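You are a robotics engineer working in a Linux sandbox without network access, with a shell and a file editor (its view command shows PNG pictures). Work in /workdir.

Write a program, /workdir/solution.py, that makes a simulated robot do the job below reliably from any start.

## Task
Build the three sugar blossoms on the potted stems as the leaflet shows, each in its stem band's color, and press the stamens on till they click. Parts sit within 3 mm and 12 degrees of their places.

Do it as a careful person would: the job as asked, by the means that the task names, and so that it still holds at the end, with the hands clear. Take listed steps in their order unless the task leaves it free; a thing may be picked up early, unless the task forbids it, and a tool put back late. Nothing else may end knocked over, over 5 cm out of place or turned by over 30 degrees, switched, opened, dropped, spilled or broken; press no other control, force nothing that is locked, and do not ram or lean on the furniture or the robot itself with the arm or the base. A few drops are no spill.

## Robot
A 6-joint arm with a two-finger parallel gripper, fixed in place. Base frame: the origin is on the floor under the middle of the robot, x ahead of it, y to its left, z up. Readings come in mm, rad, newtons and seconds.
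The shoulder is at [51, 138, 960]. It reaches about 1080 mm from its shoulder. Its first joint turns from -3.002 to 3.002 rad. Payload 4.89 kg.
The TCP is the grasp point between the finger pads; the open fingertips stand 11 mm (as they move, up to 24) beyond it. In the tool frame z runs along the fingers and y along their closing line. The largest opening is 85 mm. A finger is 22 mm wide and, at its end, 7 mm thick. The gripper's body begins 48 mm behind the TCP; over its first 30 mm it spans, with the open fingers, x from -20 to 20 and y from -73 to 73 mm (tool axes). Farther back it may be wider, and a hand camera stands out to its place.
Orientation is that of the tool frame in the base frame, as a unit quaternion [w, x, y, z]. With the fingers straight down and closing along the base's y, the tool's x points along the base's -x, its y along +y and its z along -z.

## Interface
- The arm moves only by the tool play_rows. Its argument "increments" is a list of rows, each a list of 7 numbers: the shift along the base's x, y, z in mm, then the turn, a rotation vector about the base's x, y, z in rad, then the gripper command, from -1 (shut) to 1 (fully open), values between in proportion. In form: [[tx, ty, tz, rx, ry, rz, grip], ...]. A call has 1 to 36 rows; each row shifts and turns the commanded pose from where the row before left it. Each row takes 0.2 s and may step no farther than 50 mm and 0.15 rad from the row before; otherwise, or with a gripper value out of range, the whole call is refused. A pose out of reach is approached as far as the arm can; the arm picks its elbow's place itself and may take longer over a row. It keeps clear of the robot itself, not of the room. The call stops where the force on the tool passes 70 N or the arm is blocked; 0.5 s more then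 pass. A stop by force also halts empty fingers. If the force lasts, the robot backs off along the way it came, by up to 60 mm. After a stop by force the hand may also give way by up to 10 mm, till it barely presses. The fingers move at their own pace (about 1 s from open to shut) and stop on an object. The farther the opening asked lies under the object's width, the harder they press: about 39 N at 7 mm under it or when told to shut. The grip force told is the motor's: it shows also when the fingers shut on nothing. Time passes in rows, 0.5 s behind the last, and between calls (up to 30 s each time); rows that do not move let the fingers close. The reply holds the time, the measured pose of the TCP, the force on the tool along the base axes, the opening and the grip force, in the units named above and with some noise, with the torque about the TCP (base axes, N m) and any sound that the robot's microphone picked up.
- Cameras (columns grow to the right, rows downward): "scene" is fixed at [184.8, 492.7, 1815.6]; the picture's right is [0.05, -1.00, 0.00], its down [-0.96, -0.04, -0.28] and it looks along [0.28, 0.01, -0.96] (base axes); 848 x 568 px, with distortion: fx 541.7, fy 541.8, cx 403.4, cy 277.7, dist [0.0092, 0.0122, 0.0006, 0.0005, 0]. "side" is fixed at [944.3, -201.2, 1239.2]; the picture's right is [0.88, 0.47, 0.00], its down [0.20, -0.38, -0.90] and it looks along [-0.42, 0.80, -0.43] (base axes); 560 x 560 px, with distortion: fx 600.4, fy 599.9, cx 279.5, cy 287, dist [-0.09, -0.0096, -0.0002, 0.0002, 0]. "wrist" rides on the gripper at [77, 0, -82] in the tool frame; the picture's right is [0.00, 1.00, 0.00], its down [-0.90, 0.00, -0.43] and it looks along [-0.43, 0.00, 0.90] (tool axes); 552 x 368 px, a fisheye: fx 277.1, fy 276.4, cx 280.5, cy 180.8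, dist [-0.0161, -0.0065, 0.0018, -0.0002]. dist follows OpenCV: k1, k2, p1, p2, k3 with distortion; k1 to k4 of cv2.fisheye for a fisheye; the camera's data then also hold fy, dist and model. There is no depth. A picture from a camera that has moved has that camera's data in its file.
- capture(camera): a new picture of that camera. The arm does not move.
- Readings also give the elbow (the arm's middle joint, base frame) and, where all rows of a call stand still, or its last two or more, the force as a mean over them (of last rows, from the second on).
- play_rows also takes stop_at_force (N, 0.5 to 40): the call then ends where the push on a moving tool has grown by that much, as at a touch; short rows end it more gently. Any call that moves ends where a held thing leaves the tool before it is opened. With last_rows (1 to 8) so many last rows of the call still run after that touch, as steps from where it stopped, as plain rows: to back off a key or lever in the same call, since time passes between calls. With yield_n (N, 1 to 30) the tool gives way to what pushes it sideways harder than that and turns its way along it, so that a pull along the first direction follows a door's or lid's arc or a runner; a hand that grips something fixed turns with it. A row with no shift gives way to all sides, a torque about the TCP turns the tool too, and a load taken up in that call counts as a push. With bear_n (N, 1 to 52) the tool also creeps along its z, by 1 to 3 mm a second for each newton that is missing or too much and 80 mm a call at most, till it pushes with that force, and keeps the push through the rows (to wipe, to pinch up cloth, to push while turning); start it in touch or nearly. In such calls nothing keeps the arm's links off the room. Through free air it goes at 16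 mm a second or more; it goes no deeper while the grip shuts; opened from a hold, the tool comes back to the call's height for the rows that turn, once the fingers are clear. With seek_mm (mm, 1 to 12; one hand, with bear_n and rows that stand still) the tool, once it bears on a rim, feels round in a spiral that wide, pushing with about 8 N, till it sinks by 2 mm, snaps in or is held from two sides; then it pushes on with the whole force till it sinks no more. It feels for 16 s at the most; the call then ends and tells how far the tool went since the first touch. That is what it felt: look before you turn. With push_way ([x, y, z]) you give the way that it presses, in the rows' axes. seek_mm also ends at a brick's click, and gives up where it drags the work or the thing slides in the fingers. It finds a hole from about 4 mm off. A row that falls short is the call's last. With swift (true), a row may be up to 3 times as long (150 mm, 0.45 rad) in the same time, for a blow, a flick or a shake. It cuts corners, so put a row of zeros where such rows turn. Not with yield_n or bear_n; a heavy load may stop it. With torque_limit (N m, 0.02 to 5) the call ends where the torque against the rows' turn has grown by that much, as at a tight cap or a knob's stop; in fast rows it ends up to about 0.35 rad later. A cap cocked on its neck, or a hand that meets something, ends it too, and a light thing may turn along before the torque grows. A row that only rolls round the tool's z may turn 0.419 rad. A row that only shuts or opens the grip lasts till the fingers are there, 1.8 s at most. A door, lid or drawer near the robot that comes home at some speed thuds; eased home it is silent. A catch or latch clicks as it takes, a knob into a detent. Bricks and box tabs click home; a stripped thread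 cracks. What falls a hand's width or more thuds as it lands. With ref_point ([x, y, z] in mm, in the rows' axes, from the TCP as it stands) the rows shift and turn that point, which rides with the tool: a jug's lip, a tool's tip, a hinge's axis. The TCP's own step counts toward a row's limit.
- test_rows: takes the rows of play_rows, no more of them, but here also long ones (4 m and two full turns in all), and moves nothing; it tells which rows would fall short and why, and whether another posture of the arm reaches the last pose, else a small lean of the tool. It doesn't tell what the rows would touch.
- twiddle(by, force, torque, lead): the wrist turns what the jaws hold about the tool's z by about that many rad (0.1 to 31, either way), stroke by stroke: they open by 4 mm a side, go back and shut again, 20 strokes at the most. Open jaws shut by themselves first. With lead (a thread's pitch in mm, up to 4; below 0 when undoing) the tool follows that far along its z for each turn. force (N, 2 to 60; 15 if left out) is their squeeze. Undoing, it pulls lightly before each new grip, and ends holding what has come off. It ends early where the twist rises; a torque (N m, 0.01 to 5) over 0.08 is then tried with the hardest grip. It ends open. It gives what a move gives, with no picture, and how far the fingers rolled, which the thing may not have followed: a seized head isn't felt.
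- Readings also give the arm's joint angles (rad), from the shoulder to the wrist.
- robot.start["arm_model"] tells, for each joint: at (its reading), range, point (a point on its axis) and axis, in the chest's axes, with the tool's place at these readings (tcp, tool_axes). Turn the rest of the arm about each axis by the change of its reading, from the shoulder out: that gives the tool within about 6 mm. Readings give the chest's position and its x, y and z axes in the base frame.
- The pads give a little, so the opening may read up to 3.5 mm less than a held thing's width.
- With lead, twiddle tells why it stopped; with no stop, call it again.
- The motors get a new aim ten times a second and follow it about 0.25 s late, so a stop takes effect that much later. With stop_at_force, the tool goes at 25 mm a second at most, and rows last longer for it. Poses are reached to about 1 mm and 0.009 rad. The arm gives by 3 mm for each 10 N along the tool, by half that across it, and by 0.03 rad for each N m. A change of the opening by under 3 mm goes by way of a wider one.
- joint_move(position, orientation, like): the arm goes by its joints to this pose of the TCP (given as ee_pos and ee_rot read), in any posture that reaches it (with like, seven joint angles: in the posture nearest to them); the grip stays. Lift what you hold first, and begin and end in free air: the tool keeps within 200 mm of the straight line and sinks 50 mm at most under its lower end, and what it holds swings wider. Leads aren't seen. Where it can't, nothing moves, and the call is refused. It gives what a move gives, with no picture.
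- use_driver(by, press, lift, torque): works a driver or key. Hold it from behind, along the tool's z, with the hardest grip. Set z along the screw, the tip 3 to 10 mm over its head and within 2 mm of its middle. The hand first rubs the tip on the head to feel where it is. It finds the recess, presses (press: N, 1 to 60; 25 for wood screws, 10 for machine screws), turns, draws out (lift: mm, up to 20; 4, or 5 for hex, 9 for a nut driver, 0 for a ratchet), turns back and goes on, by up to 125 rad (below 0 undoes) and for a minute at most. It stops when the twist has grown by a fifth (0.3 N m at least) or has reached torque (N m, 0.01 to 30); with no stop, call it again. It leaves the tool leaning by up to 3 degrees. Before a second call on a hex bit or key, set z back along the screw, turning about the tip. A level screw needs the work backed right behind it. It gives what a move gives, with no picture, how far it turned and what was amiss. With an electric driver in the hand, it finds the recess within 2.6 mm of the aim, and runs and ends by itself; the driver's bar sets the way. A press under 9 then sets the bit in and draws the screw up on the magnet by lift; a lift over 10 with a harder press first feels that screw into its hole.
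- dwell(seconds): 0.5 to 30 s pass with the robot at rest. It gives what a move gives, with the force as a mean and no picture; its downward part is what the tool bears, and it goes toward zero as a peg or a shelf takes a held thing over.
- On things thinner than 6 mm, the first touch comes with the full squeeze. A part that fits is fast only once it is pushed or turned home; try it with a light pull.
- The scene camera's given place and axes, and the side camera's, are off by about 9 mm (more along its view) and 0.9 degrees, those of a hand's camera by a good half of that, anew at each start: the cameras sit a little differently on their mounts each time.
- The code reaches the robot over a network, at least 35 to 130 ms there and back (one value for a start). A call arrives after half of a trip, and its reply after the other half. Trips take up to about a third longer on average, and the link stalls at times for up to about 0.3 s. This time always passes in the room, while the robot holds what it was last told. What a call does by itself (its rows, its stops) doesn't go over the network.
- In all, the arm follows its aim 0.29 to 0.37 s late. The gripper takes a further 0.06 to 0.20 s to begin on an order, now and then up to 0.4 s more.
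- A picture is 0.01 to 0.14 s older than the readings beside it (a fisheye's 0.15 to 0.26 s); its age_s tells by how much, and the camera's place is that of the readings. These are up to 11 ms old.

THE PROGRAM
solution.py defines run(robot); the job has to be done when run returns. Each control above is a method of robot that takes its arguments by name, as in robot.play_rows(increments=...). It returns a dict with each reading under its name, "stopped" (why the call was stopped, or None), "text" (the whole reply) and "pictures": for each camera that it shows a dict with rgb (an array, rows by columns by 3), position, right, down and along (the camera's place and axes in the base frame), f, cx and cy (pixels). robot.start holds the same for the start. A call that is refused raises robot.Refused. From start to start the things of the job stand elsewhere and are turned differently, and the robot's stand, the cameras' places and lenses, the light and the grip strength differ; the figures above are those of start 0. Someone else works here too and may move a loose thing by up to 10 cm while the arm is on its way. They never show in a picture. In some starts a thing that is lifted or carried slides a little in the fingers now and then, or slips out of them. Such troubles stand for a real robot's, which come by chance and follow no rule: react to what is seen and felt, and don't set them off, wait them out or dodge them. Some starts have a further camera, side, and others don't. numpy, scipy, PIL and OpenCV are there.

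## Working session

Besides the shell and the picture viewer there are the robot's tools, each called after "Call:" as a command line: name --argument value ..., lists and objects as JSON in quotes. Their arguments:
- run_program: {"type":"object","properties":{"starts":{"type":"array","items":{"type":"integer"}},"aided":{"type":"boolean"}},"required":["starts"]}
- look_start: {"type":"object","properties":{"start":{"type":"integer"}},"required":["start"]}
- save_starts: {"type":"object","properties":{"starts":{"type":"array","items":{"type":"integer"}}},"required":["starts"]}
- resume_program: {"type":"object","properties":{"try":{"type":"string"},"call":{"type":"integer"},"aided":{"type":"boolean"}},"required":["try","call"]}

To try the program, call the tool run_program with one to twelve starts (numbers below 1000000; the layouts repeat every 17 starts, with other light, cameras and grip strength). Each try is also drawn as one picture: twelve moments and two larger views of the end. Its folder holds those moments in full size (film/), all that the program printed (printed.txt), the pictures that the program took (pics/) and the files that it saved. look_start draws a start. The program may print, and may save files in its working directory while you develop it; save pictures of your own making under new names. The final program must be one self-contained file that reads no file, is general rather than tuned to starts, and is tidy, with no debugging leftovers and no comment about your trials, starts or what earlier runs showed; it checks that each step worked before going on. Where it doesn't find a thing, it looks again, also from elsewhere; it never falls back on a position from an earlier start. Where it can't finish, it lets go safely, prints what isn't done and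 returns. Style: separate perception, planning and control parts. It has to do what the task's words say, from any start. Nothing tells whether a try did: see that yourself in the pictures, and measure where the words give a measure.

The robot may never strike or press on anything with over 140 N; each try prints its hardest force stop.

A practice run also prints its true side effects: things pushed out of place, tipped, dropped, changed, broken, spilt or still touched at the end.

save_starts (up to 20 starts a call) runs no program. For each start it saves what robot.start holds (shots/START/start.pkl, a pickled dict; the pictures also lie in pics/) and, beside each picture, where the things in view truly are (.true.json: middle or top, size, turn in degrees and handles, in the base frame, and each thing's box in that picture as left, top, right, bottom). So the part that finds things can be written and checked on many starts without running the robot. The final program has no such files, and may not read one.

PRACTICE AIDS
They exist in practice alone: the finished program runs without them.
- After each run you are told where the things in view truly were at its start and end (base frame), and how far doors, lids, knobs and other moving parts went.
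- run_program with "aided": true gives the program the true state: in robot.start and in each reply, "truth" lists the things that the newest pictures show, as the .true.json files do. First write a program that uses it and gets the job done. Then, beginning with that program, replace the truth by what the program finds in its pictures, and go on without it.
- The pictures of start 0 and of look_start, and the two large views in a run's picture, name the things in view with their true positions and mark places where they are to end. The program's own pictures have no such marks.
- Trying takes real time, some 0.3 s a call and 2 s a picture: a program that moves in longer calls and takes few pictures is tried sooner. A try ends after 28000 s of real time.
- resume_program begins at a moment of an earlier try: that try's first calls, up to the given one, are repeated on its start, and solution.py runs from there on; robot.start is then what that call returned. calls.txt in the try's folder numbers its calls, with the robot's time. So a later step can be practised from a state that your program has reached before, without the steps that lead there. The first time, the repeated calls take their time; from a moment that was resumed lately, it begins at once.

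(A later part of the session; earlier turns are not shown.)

Call:
run_program --starts '[1010,1011,1012,1013,1014,1015,1016,1017]'

```text
start 1010: the program ran to its end; ended at 697 s after 507 calls; force stops 0; side effects: none; picture: runs/030_start1010/film.png
truly, at the start (base frame, mm): potted stems middle [509.0, 693.0, 851.0], turned 47.0 degrees; leaf pair middle [569.0, 575.0, 778.0], turned -39.0 degrees; calyx middle [500.0, 524.0, 781.0], turned -39.0 degrees; large petal ring middle [317.0, 888.0, 782.0], turned -44.0 degrees; small petal ring middle [321.0, 764.0, 782.0], turned -44.0 degrees; leaf pair middle [639.0, 519.0, 778.0], turned -39.0 degrees; calyx middle [535.0, 496.0, 781.0], turned -39.0 degrees; large petal ring middle [381.0, 825.0, 782.0], turned -44.0 degrees; small petal ring middle [193.0, 889.0, 782.0], turned -44.0 degrees; leaf pair middle [710.0, 463.0, 778.0], turned -39.0 degrees; calyx middle [570.0, 468.0, 781.0], turned -39.0 degrees; large petal ring middle [252.0, 951.0, 782.0], turned -44.0 degrees; small petal ring middle [257.0, 826.0, 782.0], turned -44.0 degrees; stamen middle [605.0, 439.0, 784.0], turned 141.0 degrees; stamen middle [640.0, 411.0, 784.0], turned 141.0 degrees; stamen middle [675.0, 383.0, 784.0], turned 141.0 degrees
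truly, at the end (base frame, mm): potted stems middle [509.0, 693.0, 851.0], turned 47.0 degrees; leaf pair middle [563.0, 745.0, 898.0], turned -132.0 degrees; calyx middle [564.0, 745.0, 907.0], turned -96.0 degrees; large petal ring middle [461.0, 635.0, 909.0], turned -24.0 degrees; small petal ring middle [460.0, 634.0, 915.0], turned -23.0 degrees; leaf pair middle [460.0, 635.0, 888.0], turned 47.0 degrees; calyx middle [459.0, 636.0, 897.0], turned 47.0 degrees; large petal ring middle [498.0, 705.0, 939.0], turned -25.0 degrees; small petal ring middle [497.0, 704.0, 945.0], turned -98.0 degrees; leaf pair middle [497.0, 703.0, 918.0], turned 47.0 degrees; calyx middle [497.0, 705.0, 927.0], turned -24.0 degrees; large petal ring middle [564.0, 746.0, 919.0], turned -99.0 degrees; small petal ring middle [563.0, 746.0, 925.0], turned -99.0 degrees; stamen middle [564.0, 746.0, 933.0], turned 177.0 degrees; stamen middle [460.0, 634.0, 923.0], turned 177.0 degrees; stamen middle [497.0, 704.0, 953.0], turned 176.0 degrees
The green leaf pair is on the purple stem.
The green leaf pair is on the white stem.
The green leaf pair is on the pink stem.
The green calyx is on the purple stem.
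The green calyx is on the white stem.
The green calyx is on the pink stem.
The purple large ring is on the purple stem.
The white large ring is on the white stem.
The pink large ring is on the pink stem.
The purple small ring is on the purple stem.
The white small ring is on the white stem.
The pink small ring is on the pink stem.
The yellow stamen is on the purple stem.
The yellow stamen is on the white stem.
The yellow stamen is on the pink stem.
The purple blossom is built.
The pink blossom is built.
The white blossom is built.

start 1011: the program ran to its end; ended at 714 s after 521 calls; force stops 0; side effects: none; picture: runs/030_start1011/film.png
truly, at the start (base frame, mm): potted stems middle [544.0, 577.0, 851.0], turned 125.0 degrees; leaf pair middle [633.0, 402.0, 778.0], turned -44.0 degrees; calyx middle [559.0, 358.0, 781.0], turned -44.0 degrees; large petal ring middle [271.0, 711.0, 782.0], turned -47.0 degrees; small petal ring middle [269.0, 587.0, 782.0], turned -47.0 degrees; leaf pair middle [698.0, 340.0, 778.0], turned -44.0 degrees; calyx middle [592.0, 327.0, 781.0], turned -44.0 degrees; large petal ring middle [332.0, 645.0, 782.0], turned -47.0 degrees; small petal ring middle [147.0, 719.0, 782.0], turned -47.0 degrees; leaf pair middle [763.0, 278.0, 778.0], turned -44.0 degrees; calyx middle [625.0, 296.0, 781.0], turned -44.0 degrees; large petal ring middle [210.0, 777.0, 782.0], turned -47.0 degrees; small petal ring middle [208.0, 653.0, 782.0], turned -47.0 degrees; stamen middle [656.0, 264.0, 784.0], turned 136.0 degrees; stamen middle [689.0, 233.0, 784.0], turned 136.0 degrees; stamen middle [721.0, 202.0, 784.0], turned 136.0 degrees
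truly, at the end (base frame, mm): potted stems middle [544.0, 577.0, 851.0], turned 126.0 degrees; leaf pair middle [503.0, 640.0, 898.0], turned 126.0 degrees; calyx middle [502.0, 641.0, 907.0], turned 54.0 degrees; large petal ring middle [593.0, 517.0, 909.0], turned -90.0 degrees; small petal ring middle [590.0, 518.0, 915.0], turned -90.0 degrees; leaf pair middle [591.0, 517.0, 888.0], turned 126.0 degrees; calyx middle [591.0, 519.0, 897.0], turned -18.0 degrees; large petal ring middle [532.0, 568.0, 939.0], turned -91.0 degrees; small petal ring middle [530.0, 567.0, 945.0], turned -91.0 degrees; leaf pair middle [531.0, 567.0, 918.0], turned 126.0 degrees; calyx middle [531.0, 568.0, 927.0], turned -18.0 degrees; large petal ring middle [504.0, 640.0, 919.0], turned -91.0 degrees; small petal ring middle [501.0, 641.0, 925.0], turned -91.0 degrees; stamen middle [503.0, 641.0, 933.0], turned 151.0 degrees; stamen middle [591.0, 517.0, 923.0], turned 151.0 degrees; stamen middle [531.0, 568.0, 953.0], turned 151.0 degrees
The green leaf pair is on the purple stem.
The green leaf pair is on the white stem.
The green leaf pair is on the pink stem.
The green calyx is on the purple stem.
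The green calyx is on the white stem.
The green calyx is on the pink stem.
The purple large ring is on the purple stem.
The white large ring is on the white stem.
The pink large ring is on the pink stem.
The purple small ring is on the purple stem.
The white small ring is on the white stem.
The pink small ring is on the pink stem.
The yellow stamen is on the purple stem.
The yellow stamen is on the white stem.
The yellow stamen is on the pink stem.
The purple blossom is built.
The pink blossom is built.
The white blossom is built.

start 1012: the program ran to its end; ended at 653 s after 464 calls; force stops 0; side effects: none; picture: runs/030_start1012/film.png
truly, at the start (base frame, mm): potted stems middle [551.0, 603.0, 851.0], turned -149.0 degrees; leaf pair middle [666.0, 420.0, 778.0], turned -56.0 degrees; calyx middle [584.0, 393.0, 781.0], turned -56.0 degrees; large petal ring middle [341.0, 735.0, 782.0], turned -48.0 degrees; small petal ring middle [339.0, 610.0, 782.0], turned -48.0 degrees; leaf pair middle [716.0, 345.0, 778.0], turned -56.0 degrees; calyx middle [609.0, 355.0, 781.0], turned -56.0 degrees; large petal ring middle [402.0, 668.0, 782.0], turned -48.0 degrees; small petal ring middle [217.0, 743.0, 782.0], turned -48.0 degrees; leaf pair middle [765.0, 270.0, 778.0], turned -56.0 degrees; calyx middle [634.0, 318.0, 781.0], turned -56.0 degrees; large petal ring middle [281.0, 801.0, 782.0], turned -48.0 degrees; small petal ring middle [278.0, 677.0, 782.0], turned -48.0 degrees; stamen middle [658.0, 280.0, 784.0], turned 124.0 degrees; stamen middle [683.0, 242.0, 784.0], turned 124.0 degrees; stamen middle [708.0, 205.0, 784.0], turned 124.0 degrees
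truly, at the end (base frame, mm): potted stems middle [551.0, 602.0, 851.0], turned -149.0 degrees; leaf pair middle [485.0, 567.0, 898.0], turned -149.0 degrees; calyx middle [485.0, 567.0, 907.0], turned -76.0 degrees; large petal ring middle [615.0, 646.0, 909.0], turned -77.0 degrees; small petal ring middle [613.0, 645.0, 915.0], turned -77.0 degrees; leaf pair middle [614.0, 645.0, 888.0], turned 31.0 degrees; calyx middle [614.0, 647.0, 897.0], turned -5.0 degrees; large petal ring middle [561.0, 589.0, 939.0], turned -77.0 degrees; small petal ring middle [559.0, 588.0, 945.0], turned -74.0 degrees; leaf pair middle [559.0, 589.0, 918.0], turned 31.0 degrees; calyx middle [560.0, 590.0, 927.0], turned -5.0 degrees; large petal ring middle [485.0, 567.0, 919.0], turned -77.0 degrees; small petal ring middle [484.0, 566.0, 925.0], turned -77.0 degrees; stamen middle [484.0, 566.0, 933.0], turned 133.0 degrees; stamen middle [614.0, 646.0, 923.0], turned 134.0 degrees; stamen middle [559.0, 589.0, 953.0], turned 134.0 degrees
The green leaf pair is on the purple stem.
The green leaf pair is on the white stem.
The green leaf pair is on the pink stem.
The green calyx is on the purple stem.
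The green calyx is on the white stem.
The green calyx is on the pink stem.
The purple large ring is on the purple stem.
The white large ring is on the white stem.
The pink large ring is on the pink stem.
The purple small ring is on the purple stem.
The white small ring is on the white stem.
The pink small ring is on the pink stem.
The yellow stamen is on the purple stem.
The yellow stamen is on the white stem.
The yellow stamen is on the pink stem.
The purple blossom is built.
The pink blossom is built.
The white blossom is built.

start 1013: the program ran to its end; ended at 706 s after 518 calls; force stops 0; side effects: none; picture: runs/030_start1013/film.png
truly, at the start (base frame, mm): potted stems middle [513.0, 622.0, 851.0], turned -158.0 degrees; leaf pair middle [653.0, 468.0, 778.0], turned -60.0 degrees; calyx middle [571.0, 446.0, 781.0], turned -60.0 degrees; large petal ring middle [319.0, 799.0, 782.0], turned -42.0 degrees; small petal ring middle [328.0, 675.0, 782.0], turned -42.0 degrees; leaf pair middle [698.0, 390.0, 778.0], turned -60.0 degrees; calyx middle [593.0, 407.0, 781.0], turned -60.0 degrees; large petal ring middle [385.0, 739.0, 782.0], turned -42.0 degrees; small petal ring middle [194.0, 796.0, 782.0], turned -42.0 degrees; leaf pair middle [743.0, 312.0, 778.0], turned -60.0 degrees; calyx middle [615.0, 368.0, 781.0], turned -60.0 degrees; large petal ring middle [252.0, 859.0, 782.0], turned -42.0 degrees; small petal ring middle [261.0, 735.0, 782.0], turned -42.0 degrees; stamen middle [636.0, 328.0, 784.0], turned 120.0 degrees; stamen middle [659.0, 289.0, 784.0], turned 120.0 degrees; stamen middle [681.0, 250.0, 784.0], turned 120.0 degrees
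truly, at the end (base frame, mm): potted stems middle [514.0, 622.0, 851.0], turned -160.0 degrees; leaf pair middle [442.0, 599.0, 898.0], turned -161.0 degrees; calyx middle [443.0, 600.0, 907.0], turned -89.0 degrees; large petal ring middle [584.0, 651.0, 909.0], turned -88.0 degrees; small petal ring middle [583.0, 652.0, 915.0], turned -87.0 degrees; leaf pair middle [583.0, 651.0, 888.0], turned -160.0 degrees; calyx middle [585.0, 651.0, 897.0], turned -88.0 degrees; large petal ring middle [520.0, 607.0, 939.0], turned -88.0 degrees; small petal ring middle [518.0, 607.0, 945.0], turned -89.0 degrees; leaf pair middle [519.0, 606.0, 918.0], turned 20.0 degrees; calyx middle [520.0, 607.0, 927.0], turned -18.0 degrees; large petal ring middle [443.0, 599.0, 919.0], turned -89.0 degrees; small petal ring middle [441.0, 599.0, 925.0], turned -88.0 degrees; stamen middle [441.0, 599.0, 933.0], turned 124.0 degrees; stamen middle [584.0, 652.0, 923.0], turned 121.0 degrees; stamen middle [519.0, 607.0, 953.0], turned 177.0 degrees
The green leaf pair is on the purple stem.
The green leaf pair is on the white stem.
The green leaf pair is on the pink stem.
The green calyx is on the purple stem.
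The green calyx is on the white stem.
The green calyx is on the pink stem.
The purple large ring is on the purple stem.
The white large ring is on the white stem.
The pink large ring is on the pink stem.
The purple small ring is on the purple stem.
The white small ring is on the white stem.
The pink small ring is on the pink stem.
The yellow stamen is on the purple stem.
The yellow stamen is on the white stem.
The yellow stamen is on the pink stem.
The purple blossom is built.
The pink blossom is built.
The white blossom is built.

start 1014: the program ran to its end; ended at 737 s after 508 calls; force stops 0; side effects: none; picture: runs/030_start1014/film.png
truly, at the start (base frame, mm): potted stems middle [566.0, 581.0, 851.0], turned -89.0 degrees; leaf pair middle [686.0, 445.0, 778.0], turned -45.0 degrees; calyx middle [611.0, 402.0, 781.0], turned -45.0 degrees; large petal ring middle [287.0, 752.0, 782.0], turned -46.0 degrees; small petal ring middle [289.0, 627.0, 782.0], turned -46.0 degrees; leaf pair middle [749.0, 381.0, 778.0], turned -45.0 degrees; calyx middle [643.0, 370.0, 781.0], turned -45.0 degrees; large petal ring middle [350.0, 687.0, 782.0], turned -46.0 degrees; small petal ring middle [163.0, 756.0, 782.0], turned -46.0 degrees; leaf pair middle [813.0, 317.0, 778.0], turned -45.0 degrees; calyx middle [675.0, 338.0, 781.0], turned -45.0 degrees; large petal ring middle [224.0, 816.0, 782.0], turned -46.0 degrees; small petal ring middle [226.0, 692.0, 782.0], turned -46.0 degrees; stamen middle [706.0, 306.0, 784.0], turned 135.0 degrees; stamen middle [738.0, 274.0, 784.0], turned 135.0 degrees; stamen middle [769.0, 242.0, 784.0], turned 135.0 degrees
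truly, at the end (base frame, mm): potted stems middle [566.0, 580.0, 851.0], turned -89.0 degrees; leaf pair middle [563.0, 505.0, 898.0], turned 91.0 degrees; calyx middle [563.0, 506.0, 907.0], turned -17.0 degrees; large petal ring middle [562.0, 657.0, 909.0], turned -89.0 degrees; small petal ring middle [560.0, 656.0, 915.0], turned -89.0 degrees; leaf pair middle [560.0, 656.0, 888.0], turned 90.0 degrees; calyx middle [559.0, 657.0, 897.0], turned 54.0 degrees; large petal ring middle [583.0, 581.0, 939.0], turned -89.0 degrees; small petal ring middle [581.0, 581.0, 945.0], turned -92.0 degrees; leaf pair middle [582.0, 580.0, 918.0], turned 90.0 degrees; calyx middle [582.0, 582.0, 927.0], turned -18.0 degrees; large petal ring middle [564.0, 504.0, 919.0], turned -89.0 degrees; small petal ring middle [562.0, 504.0, 925.0], turned -90.0 degrees; stamen middle [563.0, 504.0, 933.0], turned 146.0 degrees; stamen middle [561.0, 656.0, 923.0], turned 143.0 degrees; stamen middle [582.0, 581.0, 953.0], turned 144.0 degrees
The green leaf pair is on the purple stem.
The green leaf pair is on the white stem.
The green leaf pair is on the pink stem.
The green calyx is on the purple stem.
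The green calyx is on the white stem.
The green calyx is on the pink stem.
The purple large ring is on the purple stem.
The white large ring is on the white stem.
The pink large ring is on the pink stem.
The purple small ring is on the purple stem.
The white small ring is on the white stem.
The pink small ring is on the pink stem.
The yellow stamen is on the purple stem.
The yellow stamen is on the white stem.
The yellow stamen is on the pink stem.
The purple blossom is built.
The pink blossom is built.
The white blossom is built.

start 1015: the program ran to its end; ended at 671 s after 488 calls; force stops 0; side effects: none; picture: runs/030_start1015/film.png
truly, at the start (base frame, mm): potted stems middle [705.0, 566.0, 851.0], turned -164.0 degrees; leaf pair middle [823.0, 403.0, 778.0], turned -41.0 degrees; calyx middle [752.0, 355.0, 781.0], turned -41.0 degrees; large petal ring middle [473.0, 751.0, 782.0], turned -56.0 degrees; small petal ring middle [451.0, 629.0, 782.0], turned -56.0 degrees; leaf pair middle [892.0, 344.0, 778.0], turned -41.0 degrees; calyx middle [786.0, 326.0, 781.0], turned -41.0 degrees; large petal ring middle [523.0, 676.0, 782.0], turned -56.0 degrees; small petal ring middle [352.0, 779.0, 782.0], turned -56.0 degrees; leaf pair middle [960.0, 285.0, 778.0], turned -41.0 degrees; calyx middle [820.0, 296.0, 781.0], turned -41.0 degrees; large petal ring middle [423.0, 826.0, 782.0], turned -56.0 degrees; small petal ring middle [401.0, 704.0, 782.0], turned -56.0 degrees; stamen middle [854.0, 266.0, 784.0], turned 139.0 degrees; stamen middle [888.0, 236.0, 784.0], turned 139.0 degrees; stamen middle [922.0, 207.0, 784.0], turned 139.0 degrees
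truly, at the end (base frame, mm): potted stems middle [705.0, 566.0, 851.0], turned -165.0 degrees; leaf pair middle [631.0, 549.0, 898.0], turned 15.0 degrees; calyx middle [631.0, 550.0, 907.0], turned -22.0 degrees; large petal ring middle [778.0, 589.0, 909.0], turned -93.0 degrees; small petal ring middle [776.0, 590.0, 915.0], turned -94.0 degrees; leaf pair middle [776.0, 590.0, 888.0], turned 15.0 degrees; calyx middle [777.0, 591.0, 897.0], turned -21.0 degrees; large petal ring middle [710.0, 550.0, 939.0], turned -93.0 degrees; small petal ring middle [708.0, 551.0, 945.0], turned -93.0 degrees; leaf pair middle [708.0, 550.0, 918.0], turned 16.0 degrees; calyx middle [710.0, 552.0, 927.0], turned -21.0 degrees; large petal ring middle [632.0, 550.0, 919.0], turned -93.0 degrees; small petal ring middle [629.0, 549.0, 925.0], turned -92.0 degrees; stamen middle [630.0, 549.0, 933.0], turned 172.0 degrees; stamen middle [777.0, 590.0, 923.0], turned 171.0 degrees; stamen middle [709.0, 550.0, 953.0], turned 170.0 degrees
The green leaf pair is on the purple stem.
The green leaf pair is on the white stem.
The green leaf pair is on the pink stem.
The green calyx is on the purple stem.
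The green calyx is on the white stem.
The green calyx is on the pink stem.
The purple large ring is on the purple stem.
The white large ring is on the white stem.
The pink large ring is on the pink stem.
The purple small ring is on the purple stem.
The white small ring is on the white stem.
The pink small ring is on the pink stem.
The yellow stamen is on the purple stem.
The yellow stamen is on the white stem.
The yellow stamen is on the pink stem.
The purple blossom is built.
The pink blossom is built.
The white blossom is built.

start 1016: the program ran to its end; ended at 666 s after 477 calls; force stops 0; side effects: none; picture: runs/030_start1016/film.png
truly, at the start (base frame, mm): potted stems middle [580.0, 679.0, 851.0], turned -109.0 degrees; leaf pair middle [684.0, 490.0, 778.0], turned -39.0 degrees; calyx middle [614.0, 440.0, 781.0], turned -39.0 degrees; large petal ring middle [366.0, 872.0, 782.0], turned -44.0 degrees; small petal ring middle [372.0, 747.0, 782.0], turned -44.0 degrees; leaf pair middle [754.0, 434.0, 778.0], turned -39.0 degrees; calyx middle [649.0, 412.0, 781.0], turned -39.0 degrees; large petal ring middle [431.0, 809.0, 782.0], turned -44.0 degrees; small petal ring middle [241.0, 871.0, 782.0], turned -44.0 degrees; leaf pair middle [824.0, 377.0, 778.0], turned -39.0 degrees; calyx middle [684.0, 384.0, 781.0], turned -39.0 degrees; large petal ring middle [301.0, 934.0, 782.0], turned -44.0 degrees; small petal ring middle [307.0, 809.0, 782.0], turned -44.0 degrees; stamen middle [719.0, 354.0, 784.0], turned 141.0 degrees; stamen middle [754.0, 326.0, 784.0], turned 141.0 degrees; stamen middle [789.0, 298.0, 784.0], turned 141.0 degrees
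truly, at the end (base frame, mm): potted stems middle [580.0, 678.0, 851.0], turned -109.0 degrees; leaf pair middle [551.0, 608.0, 898.0], turned 70.0 degrees; calyx middle [550.0, 609.0, 907.0], turned 34.0 degrees; large petal ring middle [601.0, 753.0, 909.0], turned -38.0 degrees; small petal ring middle [601.0, 751.0, 915.0], turned -35.0 degrees; leaf pair middle [600.0, 752.0, 888.0], turned -110.0 degrees; calyx middle [600.0, 752.0, 897.0], turned 34.0 degrees; large petal ring middle [595.0, 674.0, 939.0], turned -37.0 degrees; small petal ring middle [594.0, 673.0, 945.0], turned -37.0 degrees; leaf pair middle [594.0, 673.0, 918.0], turned 71.0 degrees; calyx middle [595.0, 674.0, 927.0], turned -37.0 degrees; large petal ring middle [551.0, 608.0, 919.0], turned -38.0 degrees; small petal ring middle [550.0, 607.0, 925.0], turned -38.0 degrees; stamen middle [551.0, 608.0, 933.0], turned 178.0 degrees; stamen middle [601.0, 751.0, 923.0], turned 173.0 degrees; stamen middle [595.0, 673.0, 953.0], turned 179.0 degrees
The green leaf pair is on the purple stem.
The green leaf pair is on the white stem.
The green leaf pair is on the pink stem.
The green calyx is on the purple stem.
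The green calyx is on the white stem.
The green calyx is on the pink stem.
The purple large ring is on the purple stem.
The white large ring is on the white stem.
The pink large ring is on the pink stem.
The purple small ring is on the purple stem.
The white small ring is on the white stem.
The pink small ring is on the pink stem.
The yellow stamen is on the purple stem.
The yellow stamen is on the white stem.
The yellow stamen is on the pink stem.
The purple blossom is built.
The pink blossom is built.
The white blossom is built.

start 1017: the program ran to its end; ended at 656 s after 495 calls; force stops 0; side effects: none; picture: runs/030_start1017/film.png
truly, at the start (base frame, mm): potted stems middle [590.0, 660.0, 851.0], turned 32.0 degrees; leaf pair middle [723.0, 461.0, 778.0], turned -40.0 degrees; calyx middle [653.0, 412.0, 781.0], turned -40.0 degrees; large petal ring middle [419.0, 814.0, 782.0], turned -60.0 degrees; small petal ring middle [390.0, 693.0, 782.0], turned -60.0 degrees; leaf pair middle [792.0, 404.0, 778.0], turned -40.0 degrees; calyx middle [687.0, 383.0, 781.0], turned -40.0 degrees; large petal ring middle [464.0, 736.0, 782.0], turned -60.0 degrees; small petal ring middle [300.0, 849.0, 782.0], turned -60.0 degrees; leaf pair middle [861.0, 346.0, 778.0], turned -40.0 degrees; calyx middle [722.0, 354.0, 781.0], turned -40.0 degrees; large petal ring middle [374.0, 892.0, 782.0], turned -60.0 degrees; small petal ring middle [345.0, 771.0, 782.0], turned -60.0 degrees; stamen middle [755.0, 325.0, 784.0], turned 140.0 degrees; stamen middle [790.0, 296.0, 784.0], turned 140.0 degrees; stamen middle [825.0, 267.0, 784.0], turned 140.0 degrees
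truly, at the end (base frame, mm): potted stems middle [589.0, 660.0, 851.0], turned 33.0 degrees; leaf pair middle [655.0, 698.0, 898.0], turned 34.0 degrees; calyx middle [654.0, 699.0, 907.0], turned 34.0 degrees; large petal ring middle [529.0, 616.0, 909.0], turned -39.0 degrees; small petal ring middle [528.0, 615.0, 915.0], turned -39.0 degrees; leaf pair middle [529.0, 615.0, 888.0], turned 34.0 degrees; calyx middle [528.0, 616.0, 897.0], turned 33.0 degrees; large petal ring middle [581.0, 674.0, 939.0], turned -38.0 degrees; small petal ring middle [580.0, 674.0, 945.0], turned -111.0 degrees; leaf pair middle [580.0, 673.0, 918.0], turned 33.0 degrees; calyx middle [580.0, 675.0, 927.0], turned 33.0 degrees; large petal ring middle [656.0, 698.0, 919.0], turned -112.0 degrees; small petal ring middle [654.0, 699.0, 925.0], turned -112.0 degrees; stamen middle [655.0, 698.0, 933.0], turned 163.0 degrees; stamen middle [528.0, 615.0, 923.0], turned 163.0 degrees; stamen middle [581.0, 673.0, 953.0], turned 161.0 degrees
The green leaf pair is on the purple stem.
The green leaf pair is on the white stem.
The green leaf pair is on the pink stem.
The green calyx is on the purple stem.
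The green calyx is on the white stem.
The green calyx is on the pink stem.
The purple large ring is on the purple stem.
The white large ring is on the white stem.
The pink large ring is on the pink stem.
The purple small ring is on the purple stem.
The white small ring is on the white stem.
The pink small ring is on the pink stem.
The yellow stamen is on the purple stem.
The yellow stamen is on the white stem.
The yellow stamen is on the pink stem.
The purple blossom is built.
The pink blossom is built.
The white blossom is built.
```

Call:
run_program --starts '[1018,1019,1020,1021,1022,1023,1024,1025]'

```text
start 1018: the program ran to its end; ended at 709 s after 519 calls; force stops 0; side effects: none; picture: runs/031_start1018/film.png
truly, at the start (base frame, mm): potted stems middle [566.0, 654.0, 851.0], turned 19.0 degrees; leaf pair middle [630.0, 471.0, 778.0], turned -42.0 degrees; calyx middle [558.0, 425.0, 781.0], turned -42.0 degrees; large petal ring middle [376.0, 821.0, 782.0], turned -47.0 degrees; small petal ring middle [374.0, 697.0, 782.0], turned -47.0 degrees; leaf pair middle [697.0, 411.0, 778.0], turned -42.0 degrees; calyx middle [592.0, 395.0, 781.0], turned -42.0 degrees; large petal ring middle [437.0, 755.0, 782.0], turned -47.0 degrees; small petal ring middle [252.0, 828.0, 782.0], turned -47.0 degrees; leaf pair middle [764.0, 351.0, 778.0], turned -42.0 degrees; calyx middle [625.0, 365.0, 781.0], turned -42.0 degrees; large petal ring middle [314.0, 887.0, 782.0], turned -47.0 degrees; small petal ring middle [313.0, 762.0, 782.0], turned -47.0 degrees; stamen middle [658.0, 334.0, 784.0], turned 138.0 degrees; stamen middle [691.0, 304.0, 784.0], turned 138.0 degrees; stamen middle [725.0, 274.0, 784.0], turned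 138.0 degrees
truly, at the end (base frame, mm): potted stems middle [565.0, 654.0, 851.0], turned 20.0 degrees; leaf pair middle [637.0, 677.0, 898.0], turned 20.0 degrees; calyx middle [637.0, 678.0, 907.0], turned 20.0 degrees; large petal ring middle [497.0, 625.0, 909.0], turned -51.0 degrees; small petal ring middle [495.0, 624.0, 915.0], turned -51.0 degrees; leaf pair middle [496.0, 624.0, 888.0], turned 20.0 degrees; calyx middle [495.0, 625.0, 897.0], turned 20.0 degrees; large petal ring middle [560.0, 670.0, 939.0], turned -52.0 degrees; small petal ring middle [559.0, 668.0, 945.0], turned -53.0 degrees; leaf pair middle [559.0, 669.0, 918.0], turned 20.0 degrees; calyx middle [559.0, 670.0, 927.0], turned 20.0 degrees; large petal ring middle [639.0, 678.0, 919.0], turned -52.0 degrees; small petal ring middle [638.0, 677.0, 925.0], turned -52.0 degrees; stamen middle [638.0, 677.0, 933.0], turned 149.0 degrees; stamen middle [495.0, 624.0, 923.0], turned 148.0 degrees; stamen middle [560.0, 669.0, 953.0], turned 152.0 degrees
The green leaf pair is on the purple stem.
The green leaf pair is on the white stem.
The green leaf pair is on the pink stem.
The green calyx is on the purple stem.
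The green calyx is on the white stem.
The green calyx is on the pink stem.
The purple large ring is on the purple stem.
The white large ring is on the white stem.
The pink large ring is on the pink stem.
The purple small ring is on the purple stem.
The white small ring is on the white stem.
The pink small ring is on the pink stem.
The yellow stamen is on the purple stem.
The yellow stamen is on the white stem.
The yellow stamen is on the pink stem.
The purple blossom is built.
The pink blossom is built.
The white blossom is built.

start 1019: the program ran to its end; ended at 709 s after 497 calls; force stops 0; side effects: none; picture: runs/031_start1019/film.png
truly, at the start (base frame, mm): potted stems middle [523.0, 550.0, 851.0], turned 76.0 degrees; leaf pair middle [639.0, 427.0, 778.0], turned -46.0 degrees; calyx middle [563.0, 386.0, 781.0], turned -46.0 degrees; large petal ring middle [257.0, 741.0, 782.0], turned -35.0 degrees; small petal ring middle [281.0, 619.0, 782.0], turned -35.0 degrees; leaf pair middle [701.0, 362.0, 778.0], turned -46.0 degrees; calyx middle [595.0, 353.0, 781.0], turned -46.0 degrees; large petal ring middle [330.0, 690.0, 782.0], turned -35.0 degrees; small petal ring middle [134.0, 723.0, 782.0], turned -35.0 degrees; leaf pair middle [763.0, 297.0, 778.0], turned -46.0 degrees; calyx middle [626.0, 321.0, 781.0], turned -46.0 degrees; large petal ring middle [183.0, 793.0, 782.0], turned -35.0 degrees; small petal ring middle [207.0, 671.0, 782.0], turned -35.0 degrees; stamen middle [656.0, 287.0, 784.0], turned 134.0 degrees; stamen middle [687.0, 255.0, 784.0], turned 134.0 degrees; stamen middle [718.0, 222.0, 784.0], turned 134.0 degrees
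truly, at the end (base frame, mm): potted stems middle [523.0, 549.0, 851.0], turned 76.0 degrees; leaf pair middle [545.0, 622.0, 898.0], turned 76.0 degrees; calyx middle [545.0, 623.0, 907.0], turned 4.0 degrees; large petal ring middle [509.0, 476.0, 909.0], turned -68.0 degrees; small petal ring middle [508.0, 474.0, 915.0], turned -68.0 degrees; leaf pair middle [508.0, 475.0, 888.0], turned 75.0 degrees; calyx middle [508.0, 476.0, 897.0], turned 3.0 degrees; large petal ring middle [508.0, 553.0, 939.0], turned -68.0 degrees; small petal ring middle [507.0, 554.0, 945.0], turned -67.0 degrees; leaf pair middle [507.0, 553.0, 918.0], turned 75.0 degrees; calyx middle [508.0, 554.0, 927.0], turned 3.0 degrees; large petal ring middle [547.0, 622.0, 919.0], turned -68.0 degrees; small petal ring middle [545.0, 622.0, 925.0], turned -69.0 degrees; stamen middle [546.0, 622.0, 933.0], turned 154.0 degrees; stamen middle [508.0, 475.0, 923.0], turned 154.0 degrees; stamen middle [508.0, 553.0, 953.0], turned 153.0 degrees
The green leaf pair is on the purple stem.
The green leaf pair is on the white stem.
The green leaf pair is on the pink stem.
The green calyx is on the purple stem.
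The green calyx is on the white stem.
The green calyx is on the pink stem.
The purple large ring is on the purple stem.
The white large ring is on the white stem.
The pink large ring is on the pink stem.
The purple small ring is on the purple stem.
The white small ring is on the white stem.
The pink small ring is on the pink stem.
The yellow stamen is on the purple stem.
The yellow stamen is on the white stem.
The yellow stamen is on the pink stem.
The purple blossom is built.
The pink blossom is built.
The white blossom is built.

start 1020: the program ran to its end; ended at 676 s after 476 calls; force stops 0; side effects: none; picture: runs/031_start1020/film.png
truly, at the start (base frame, mm): potted stems middle [557.0, 562.0, 851.0], turned -114.0 degrees; leaf pair middle [684.0, 427.0, 778.0], turned -41.0 degrees; calyx middle [613.0, 379.0, 781.0], turned -41.0 degrees; large petal ring middle [321.0, 802.0, 782.0], turned -44.0 degrees; small petal ring middle [327.0, 678.0, 782.0], turned -44.0 degrees; leaf pair middle [753.0, 369.0, 778.0], turned -41.0 degrees; calyx middle [648.0, 350.0, 781.0], turned -41.0 degrees; large petal ring middle [386.0, 740.0, 782.0], turned -44.0 degrees; small petal ring middle [197.0, 802.0, 782.0], turned -44.0 degrees; leaf pair middle [821.0, 310.0, 778.0], turned -41.0 degrees; calyx middle [682.0, 321.0, 781.0], turned -41.0 degrees; large petal ring middle [256.0, 864.0, 782.0], turned -44.0 degrees; small petal ring middle [262.0, 740.0, 782.0], turned -44.0 degrees; stamen middle [715.0, 290.0, 784.0], turned 139.0 degrees; stamen middle [749.0, 261.0, 784.0], turned 139.0 degrees; stamen middle [783.0, 232.0, 784.0], turned 139.0 degrees
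truly, at the end (base frame, mm): potted stems middle [557.0, 562.0, 851.0], turned -113.0 degrees; leaf pair middle [523.0, 494.0, 898.0], turned 66.0 degrees; calyx middle [523.0, 495.0, 907.0], turned 30.0 degrees; large petal ring middle [583.0, 634.0, 909.0], turned -40.0 degrees; small petal ring middle [583.0, 632.0, 915.0], turned -40.0 degrees; leaf pair middle [583.0, 633.0, 888.0], turned 67.0 degrees; calyx middle [583.0, 635.0, 897.0], turned 32.0 degrees; large petal ring middle [572.0, 556.0, 939.0], turned -41.0 degrees; small petal ring middle [571.0, 554.0, 945.0], turned -39.0 degrees; leaf pair middle [572.0, 556.0, 918.0], turned 67.0 degrees; calyx middle [571.0, 557.0, 927.0], turned 31.0 degrees; large petal ring middle [524.0, 494.0, 919.0], turned -42.0 degrees; small petal ring middle [523.0, 493.0, 925.0], turned -41.0 degrees; stamen middle [523.0, 494.0, 933.0], turned 170.0 degrees; stamen middle [583.0, 633.0, 923.0], turned 174.0 degrees; stamen middle [571.0, 555.0, 953.0], turned 170.0 degrees
The green leaf pair is on the purple stem.
The green leaf pair is on the white stem.
The green leaf pair is on the pink stem.
The green calyx is on the purple stem.
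The green calyx is on the white stem.
The green calyx is on the pink stem.
The purple large ring is on the purple stem.
The white large ring is on the white stem.
The pink large ring is on the pink stem.
The purple small ring is on the purple stem.
The white small ring is on the white stem.
The pink small ring is on the pink stem.
The yellow stamen is on the purple stem.
The yellow stamen is on the white stem.
The yellow stamen is on the pink stem.
The purple blossom is built.
The pink blossom is built.
The white blossom is built.

start 1021: the program ran to its end; ended at 654 s after 472 calls; force stops 0; side effects: none; picture: runs/031_start1021/film.png
truly, at the start (base frame, mm): potted stems middle [479.0, 554.0, 851.0], turned 34.0 degrees; leaf pair middle [651.0, 367.0, 778.0], turned -55.0 degrees; calyx middle [570.0, 338.0, 781.0], turned -55.0 degrees; large petal ring middle [283.0, 701.0, 782.0], turned -47.0 degrees; small petal ring middle [280.0, 577.0, 782.0], turned -47.0 degrees; leaf pair middle [702.0, 293.0, 778.0], turned -55.0 degrees; calyx middle [596.0, 301.0, 781.0], turned -55.0 degrees; large petal ring middle [344.0, 635.0, 782.0], turned -47.0 degrees; small petal ring middle [159.0, 710.0, 782.0], turned -47.0 degrees; leaf pair middle [754.0, 219.0, 778.0], turned -55.0 degrees; calyx middle [621.0, 264.0, 781.0], turned -55.0 degrees; large petal ring middle [222.0, 768.0, 782.0], turned -47.0 degrees; small petal ring middle [220.0, 643.0, 782.0], turned -47.0 degrees; stamen middle [646.0, 227.0, 784.0], turned 125.0 degrees; stamen middle [672.0, 190.0, 784.0], turned 125.0 degrees; stamen middle [698.0, 153.0, 784.0], turned 125.0 degrees
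truly, at the end (base frame, mm): potted stems middle [478.0, 553.0, 851.0], turned 34.0 degrees; leaf pair middle [543.0, 592.0, 898.0], turned 34.0 degrees; calyx middle [542.0, 594.0, 907.0], turned 34.0 degrees; large petal ring middle [419.0, 508.0, 909.0], turned -38.0 degrees; small petal ring middle [418.0, 506.0, 915.0], turned -38.0 degrees; leaf pair middle [418.0, 507.0, 888.0], turned 34.0 degrees; calyx middle [418.0, 509.0, 897.0], turned 34.0 degrees; large petal ring middle [470.0, 567.0, 939.0], turned -37.0 degrees; small petal ring middle [468.0, 567.0, 945.0], turned -110.0 degrees; leaf pair middle [469.0, 567.0, 918.0], turned 34.0 degrees; calyx middle [470.0, 568.0, 927.0], turned -38.0 degrees; large petal ring middle [544.0, 592.0, 919.0], turned -111.0 degrees; small petal ring middle [543.0, 592.0, 925.0], turned -38.0 degrees; stamen middle [544.0, 593.0, 933.0], turned 164.0 degrees; stamen middle [418.0, 507.0, 923.0], turned 163.0 degrees; stamen middle [469.0, 567.0, 953.0], turned 163.0 degrees
The green leaf pair is on the purple stem.
The green leaf pair is on the white stem.
The green leaf pair is on the pink stem.
The green calyx is on the purple stem.
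The green calyx is on the white stem.
The green calyx is on the pink stem.
The purple large ring is on the purple stem.
The white large ring is on the white stem.
The pink large ring is on the pink stem.
The purple small ring is on the purple stem.
The white small ring is on the white stem.
The pink small ring is on the pink stem.
The yellow stamen is on the purple stem.
The yellow stamen is on the white stem.
The yellow stamen is on the pink stem.
The purple blossom is built.
The pink blossom is built.
The white blossom is built.

start 1022: the program ran to its end; ended at 734 s after 508 calls; force stops 0; side effects: none; picture: runs/031_start1022/film.png
truly, at the start (base frame, mm): potted stems middle [532.0, 681.0, 851.0], turned 130.0 degrees; leaf pair middle [586.0, 476.0, 778.0], turned -34.0 degrees; calyx middle [522.0, 419.0, 781.0], turned -34.0 degrees; large petal ring middle [289.0, 815.0, 782.0], turned -41.0 degrees; small petal ring middle [300.0, 691.0, 782.0], turned -41.0 degrees; leaf pair middle [661.0, 426.0, 778.0], turned -34.0 degrees; calyx middle [559.0, 394.0, 781.0], turned -34.0 degrees; large petal ring middle [357.0, 755.0, 782.0], turned -41.0 degrees; small petal ring middle [165.0, 810.0, 782.0], turned -41.0 degrees; leaf pair middle [736.0, 376.0, 778.0], turned -34.0 degrees; calyx middle [597.0, 369.0, 781.0], turned -34.0 degrees; large petal ring middle [222.0, 875.0, 782.0], turned -41.0 degrees; small petal ring middle [233.0, 751.0, 782.0], turned -41.0 degrees; stamen middle [633.0, 343.0, 784.0], turned 146.0 degrees; stamen middle [671.0, 318.0, 784.0], turned 146.0 degrees; stamen middle [708.0, 293.0, 784.0], turned 146.0 degrees
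truly, at the end (base frame, mm): potted stems middle [531.0, 680.0, 851.0], turned 132.0 degrees; leaf pair middle [484.0, 738.0, 898.0], turned 132.0 degrees; calyx middle [483.0, 739.0, 907.0], turned 59.0 degrees; large petal ring middle [586.0, 626.0, 909.0], turned -84.0 degrees; small petal ring middle [585.0, 626.0, 915.0], turned -84.0 degrees; leaf pair middle [585.0, 626.0, 888.0], turned 132.0 degrees; calyx middle [585.0, 627.0, 897.0], turned -12.0 degrees; large petal ring middle [521.0, 670.0, 939.0], turned -84.0 degrees; small petal ring middle [519.0, 669.0, 945.0], turned -83.0 degrees; leaf pair middle [520.0, 669.0, 918.0], turned 131.0 degrees; calyx middle [519.0, 671.0, 927.0], turned -12.0 degrees; large petal ring middle [485.0, 739.0, 919.0], turned -85.0 degrees; small petal ring middle [483.0, 738.0, 925.0], turned -84.0 degrees; stamen middle [484.0, 739.0, 933.0], turned 159.0 degrees; stamen middle [585.0, 626.0, 923.0], turned 159.0 degrees; stamen middle [520.0, 669.0, 953.0], turned 158.0 degrees
The green leaf pair is on the purple stem.
The green leaf pair is on the white stem.
The green leaf pair is on the pink stem.
The green calyx is on the purple stem.
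The green calyx is on the white stem.
The green calyx is on the pink stem.
The purple large ring is on the purple stem.
The white large ring is on the white stem.
The pink large ring is on the pink stem.
The purple small ring is on the purple stem.
The white small ring is on the white stem.
The pink small ring is on the pink stem.
The yellow stamen is on the purple stem.
The yellow stamen is on the white stem.
The yellow stamen is on the pink stem.
The purple blossom is built.
The pink blossom is built.
The white blossom is built.

start 1023: the program ran to its end; ended at 707 s after 489 calls; force stops 0; side effects: none; picture: runs/031_start1023/film.png
truly, at the start (base frame, mm): potted stems middle [518.0, 578.0, 851.0], turned 18.0 degrees; leaf pair middle [626.0, 449.0, 778.0], turned -50.0 degrees; calyx middle [548.0, 413.0, 781.0], turned -50.0 degrees; large petal ring middle [271.0, 831.0, 782.0], turned -52.0 degrees; small petal ring middle [258.0, 707.0, 782.0], turned -52.0 degrees; leaf pair middle [683.0, 380.0, 778.0], turned -50.0 degrees; calyx middle [577.0, 379.0, 781.0], turned -50.0 degrees; large petal ring middle [326.0, 760.0, 782.0], turned -52.0 degrees; small petal ring middle [148.0, 849.0, 782.0], turned -52.0 degrees; leaf pair middle [741.0, 310.0, 778.0], turned -50.0 degrees; calyx middle [605.0, 344.0, 781.0], turned -50.0 degrees; large petal ring middle [215.0, 902.0, 782.0], turned -52.0 degrees; small petal ring middle [203.0, 778.0, 782.0], turned -52.0 degrees; stamen middle [633.0, 309.0, 784.0], turned 130.0 degrees; stamen middle [662.0, 274.0, 784.0], turned 130.0 degrees; stamen middle [691.0, 239.0, 784.0], turned 130.0 degrees
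truly, at the end (base frame, mm): potted stems middle [517.0, 578.0, 851.0], turned 19.0 degrees; leaf pair middle [590.0, 599.0, 898.0], turned 18.0 degrees; calyx middle [591.0, 600.0, 907.0], turned 19.0 degrees; large petal ring middle [448.0, 550.0, 909.0], turned -53.0 degrees; small petal ring middle [446.0, 550.0, 915.0], turned -52.0 degrees; leaf pair middle [447.0, 550.0, 888.0], turned 18.0 degrees; calyx middle [446.0, 551.0, 897.0], turned 19.0 degrees; large petal ring middle [514.0, 594.0, 939.0], turned -53.0 degrees; small petal ring middle [512.0, 593.0, 945.0], turned -53.0 degrees; leaf pair middle [513.0, 593.0, 918.0], turned 18.0 degrees; calyx middle [512.0, 595.0, 927.0], turned 19.0 degrees; large petal ring middle [592.0, 600.0, 919.0], turned -53.0 degrees; small petal ring middle [590.0, 599.0, 925.0], turned -53.0 degrees; stamen middle [591.0, 599.0, 933.0], turned 148.0 degrees; stamen middle [447.0, 550.0, 923.0], turned 148.0 degrees; stamen middle [512.0, 593.0, 953.0], turned 148.0 degrees
The green leaf pair is on the purple stem.
The green leaf pair is on the white stem.
The green leaf pair is on the pink stem.
The green calyx is on the purple stem.
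The green calyx is on the white stem.
The green calyx is on the pink stem.
The purple large ring is on the purple stem.
The white large ring is on the white stem.
The pink large ring is on the pink stem.
The purple small ring is on the purple stem.
The white small ring is on the white stem.
The pink small ring is on the pink stem.
The yellow stamen is on the purple stem.
The yellow stamen is on the white stem.
The yellow stamen is on the pink stem.
The purple blossom is built.
The pink blossom is built.
The white blossom is built.

start 1024: the program ran to its end; ended at 737 s after 527 calls; force stops 0; side effects: none; picture: runs/031_start1024/film.png
truly, at the start (base frame, mm): potted stems middle [472.0, 596.0, 851.0], turned -10.0 degrees; leaf pair middle [543.0, 434.0, 778.0], turned -34.0 degrees; calyx middle [479.0, 378.0, 781.0], turned -34.0 degrees; large petal ring middle [279.0, 776.0, 782.0], turned -48.0 degrees; small petal ring middle [276.0, 652.0, 782.0], turned -48.0 degrees; leaf pair middle [618.0, 385.0, 778.0], turned -34.0 degrees; calyx middle [516.0, 353.0, 781.0], turned -34.0 degrees; large petal ring middle [339.0, 709.0, 782.0], turned -48.0 degrees; small petal ring middle [155.0, 785.0, 782.0], turned -48.0 degrees; leaf pair middle [693.0, 335.0, 778.0], turned -34.0 degrees; calyx middle [554.0, 328.0, 781.0], turned -34.0 degrees; large petal ring middle [218.0, 843.0, 782.0], turned -48.0 degrees; small petal ring middle [215.0, 718.0, 782.0], turned -48.0 degrees; stamen middle [590.0, 302.0, 784.0], turned 146.0 degrees; stamen middle [628.0, 277.0, 784.0], turned 146.0 degrees; stamen middle [665.0, 252.0, 784.0], turned 146.0 degrees
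truly, at the end (base frame, mm): potted stems middle [473.0, 596.0, 851.0], turned -11.0 degrees; leaf pair middle [547.0, 578.0, 898.0], turned -13.0 degrees; calyx middle [547.0, 579.0, 907.0], turned -13.0 degrees; large petal ring middle [399.0, 606.0, 909.0], turned -83.0 degrees; small petal ring middle [397.0, 606.0, 915.0], turned -83.0 degrees; leaf pair middle [398.0, 606.0, 888.0], turned -10.0 degrees; calyx middle [398.0, 607.0, 897.0], turned -15.0 degrees; large petal ring middle [477.0, 611.0, 939.0], turned -84.0 degrees; small petal ring middle [475.0, 611.0, 945.0], turned -83.0 degrees; leaf pair middle [476.0, 611.0, 918.0], turned -11.0 degrees; calyx middle [476.0, 613.0, 927.0], turned -7.0 degrees; large petal ring middle [548.0, 578.0, 919.0], turned -81.0 degrees; small petal ring middle [547.0, 578.0, 925.0], turned -82.0 degrees; stamen middle [547.0, 578.0, 933.0], turned -180.0 degrees; stamen middle [398.0, 606.0, 923.0], turned 169.0 degrees; stamen middle [476.0, 611.0, 953.0], turned 169.0 degrees
The green leaf pair is on the purple stem.
The green leaf pair is on the white stem.
The green leaf pair is on the pink stem.
The green calyx is on the purple stem.
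The green calyx is on the white stem.
The green calyx is on the pink stem.
The purple large ring is on the purple stem.
The white large ring is on the white stem.
The pink large ring is on the pink stem.
The purple small ring is on the purple stem.
The white small ring is on the white stem.
The pink small ring is on the pink stem.
The yellow stamen is on the purple stem.
The yellow stamen is on the white stem.
The yellow stamen is on the pink stem.
The purple blossom is built.
The pink blossom is built.
The white blossom is built.

start 1025: the program ran to its end; ended at 708 s after 486 calls; force stops 0; side effects: none; picture: runs/031_start1025/film.png
truly, at the start (base frame, mm): potted stems middle [613.0, 706.0, 851.0], turned 109.0 degrees; leaf pair middle [737.0, 573.0, 778.0], turned -47.0 degrees; calyx middle [662.0, 533.0, 781.0], turned -47.0 degrees; large petal ring middle [404.0, 875.0, 782.0], turned -45.0 degrees; small petal ring middle [407.0, 751.0, 782.0], turned -45.0 degrees; leaf pair middle [799.0, 507.0, 778.0], turned -47.0 degrees; calyx middle [692.0, 500.0, 781.0], turned -47.0 degrees; large petal ring middle [468.0, 811.0, 782.0], turned -45.0 degrees; small petal ring middle [279.0, 878.0, 782.0], turned -45.0 degrees; leaf pair middle [860.0, 441.0, 778.0], turned -47.0 degrees; calyx middle [723.0, 467.0, 781.0], turned -47.0 degrees; large petal ring middle [340.0, 938.0, 782.0], turned -45.0 degrees; small petal ring middle [343.0, 814.0, 782.0], turned -45.0 degrees; stamen middle [753.0, 433.0, 784.0], turned 133.0 degrees; stamen middle [783.0, 400.0, 784.0], turned 133.0 degrees; stamen middle [814.0, 367.0, 784.0], turned 133.0 degrees
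truly, at the end (base frame, mm): potted stems middle [613.0, 706.0, 851.0], turned 109.0 degrees; leaf pair middle [593.0, 778.0, 898.0], turned -72.0 degrees; calyx middle [594.0, 778.0, 907.0], turned -107.0 degrees; large petal ring middle [642.0, 636.0, 909.0], turned -37.0 degrees; small petal ring middle [640.0, 635.0, 915.0], turned -36.0 degrees; leaf pair middle [641.0, 635.0, 888.0], turned 108.0 degrees; calyx middle [640.0, 636.0, 897.0], turned 37.0 degrees; large petal ring middle [599.0, 702.0, 939.0], turned -37.0 degrees; small petal ring middle [598.0, 701.0, 945.0], turned -37.0 degrees; leaf pair middle [598.0, 700.0, 918.0], turned 108.0 degrees; calyx middle [599.0, 702.0, 927.0], turned -36.0 degrees; large petal ring middle [594.0, 780.0, 919.0], turned -36.0 degrees; small petal ring middle [593.0, 779.0, 925.0], turned -36.0 degrees; stamen middle [593.0, 779.0, 933.0], turned 133.0 degrees; stamen middle [641.0, 635.0, 923.0], turned 135.0 degrees; stamen middle [598.0, 701.0, 953.0], turned -171.0 degrees
The green leaf pair is on the purple stem.
The green leaf pair is on the white stem.
The green leaf pair is on the pink stem.
The green calyx is on the purple stem.
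The green calyx is on the white stem.
The green calyx is on the pink stem.
The purple large ring is on the purple stem.
The white large ring is on the white stem.
The pink large ring is on the pink stem.
The purple small ring is on the purple stem.
The white small ring is on the white stem.
The pink small ring is on the pink stem.
The yellow stamen is on the purple stem.
The yellow stamen is on the white stem.
The yellow stamen is on the pink stem.
The purple blossom is built.
The pink blossom is built.
The white blossom is built.
```

```bash
cd /workdir; cmp solution.py dev/solution_v9_final.txt && cmp solution.py runs/031_start1025/solution.py && echo same; grep -nE "note\(|open\(|pickle|truth|TODO|__import__" solution.py; grep -c "Trying again\|Left for now\|Stopped" runs/03[01]_*/printed.txt | tr '\n' ' ' | sed 's/runs\///g; s/\/printed.txt//g'; python - <<'EOF'
import cv2,glob,numpy as np
ims=[]
for r in sorted(glob.glob('/workdir/runs/03[01]_*')):
    f=sorted(glob.glob(r+'/pics/*wrist.png'),key=lambda p:int(p.split('/')[-1].split('_')[0]))[-3]
    im=cv2.imread(f).astype(float); im=(np.clip(im/np.percentile(im,99),0,1)**0.8*255).astype(np.uint8)
    im=im[20:280,90:470].copy(); cv2.putText(im,r[-4:],(4,16),0,0.55,(0,255,255),1); ims.append(im)
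cv2.imwrite('/workdir/dev/last16.png',np.vstack([np.hstack(ims[k:k+4]) for k in range(0,16,4)]))
EOF
```

```text
same
030_start1010:0 030_start1011:0 030_start1012:0 030_start1013:0 030_start1014:0 030_start1015:0 030_start1016:0 030_start1017:0 031_start1018:0 031_start1019:0 031_start1020:0 031_start1021:0 031_start1022:0 031_start1023:0 031_start1024:0 031_start1025:0 
```

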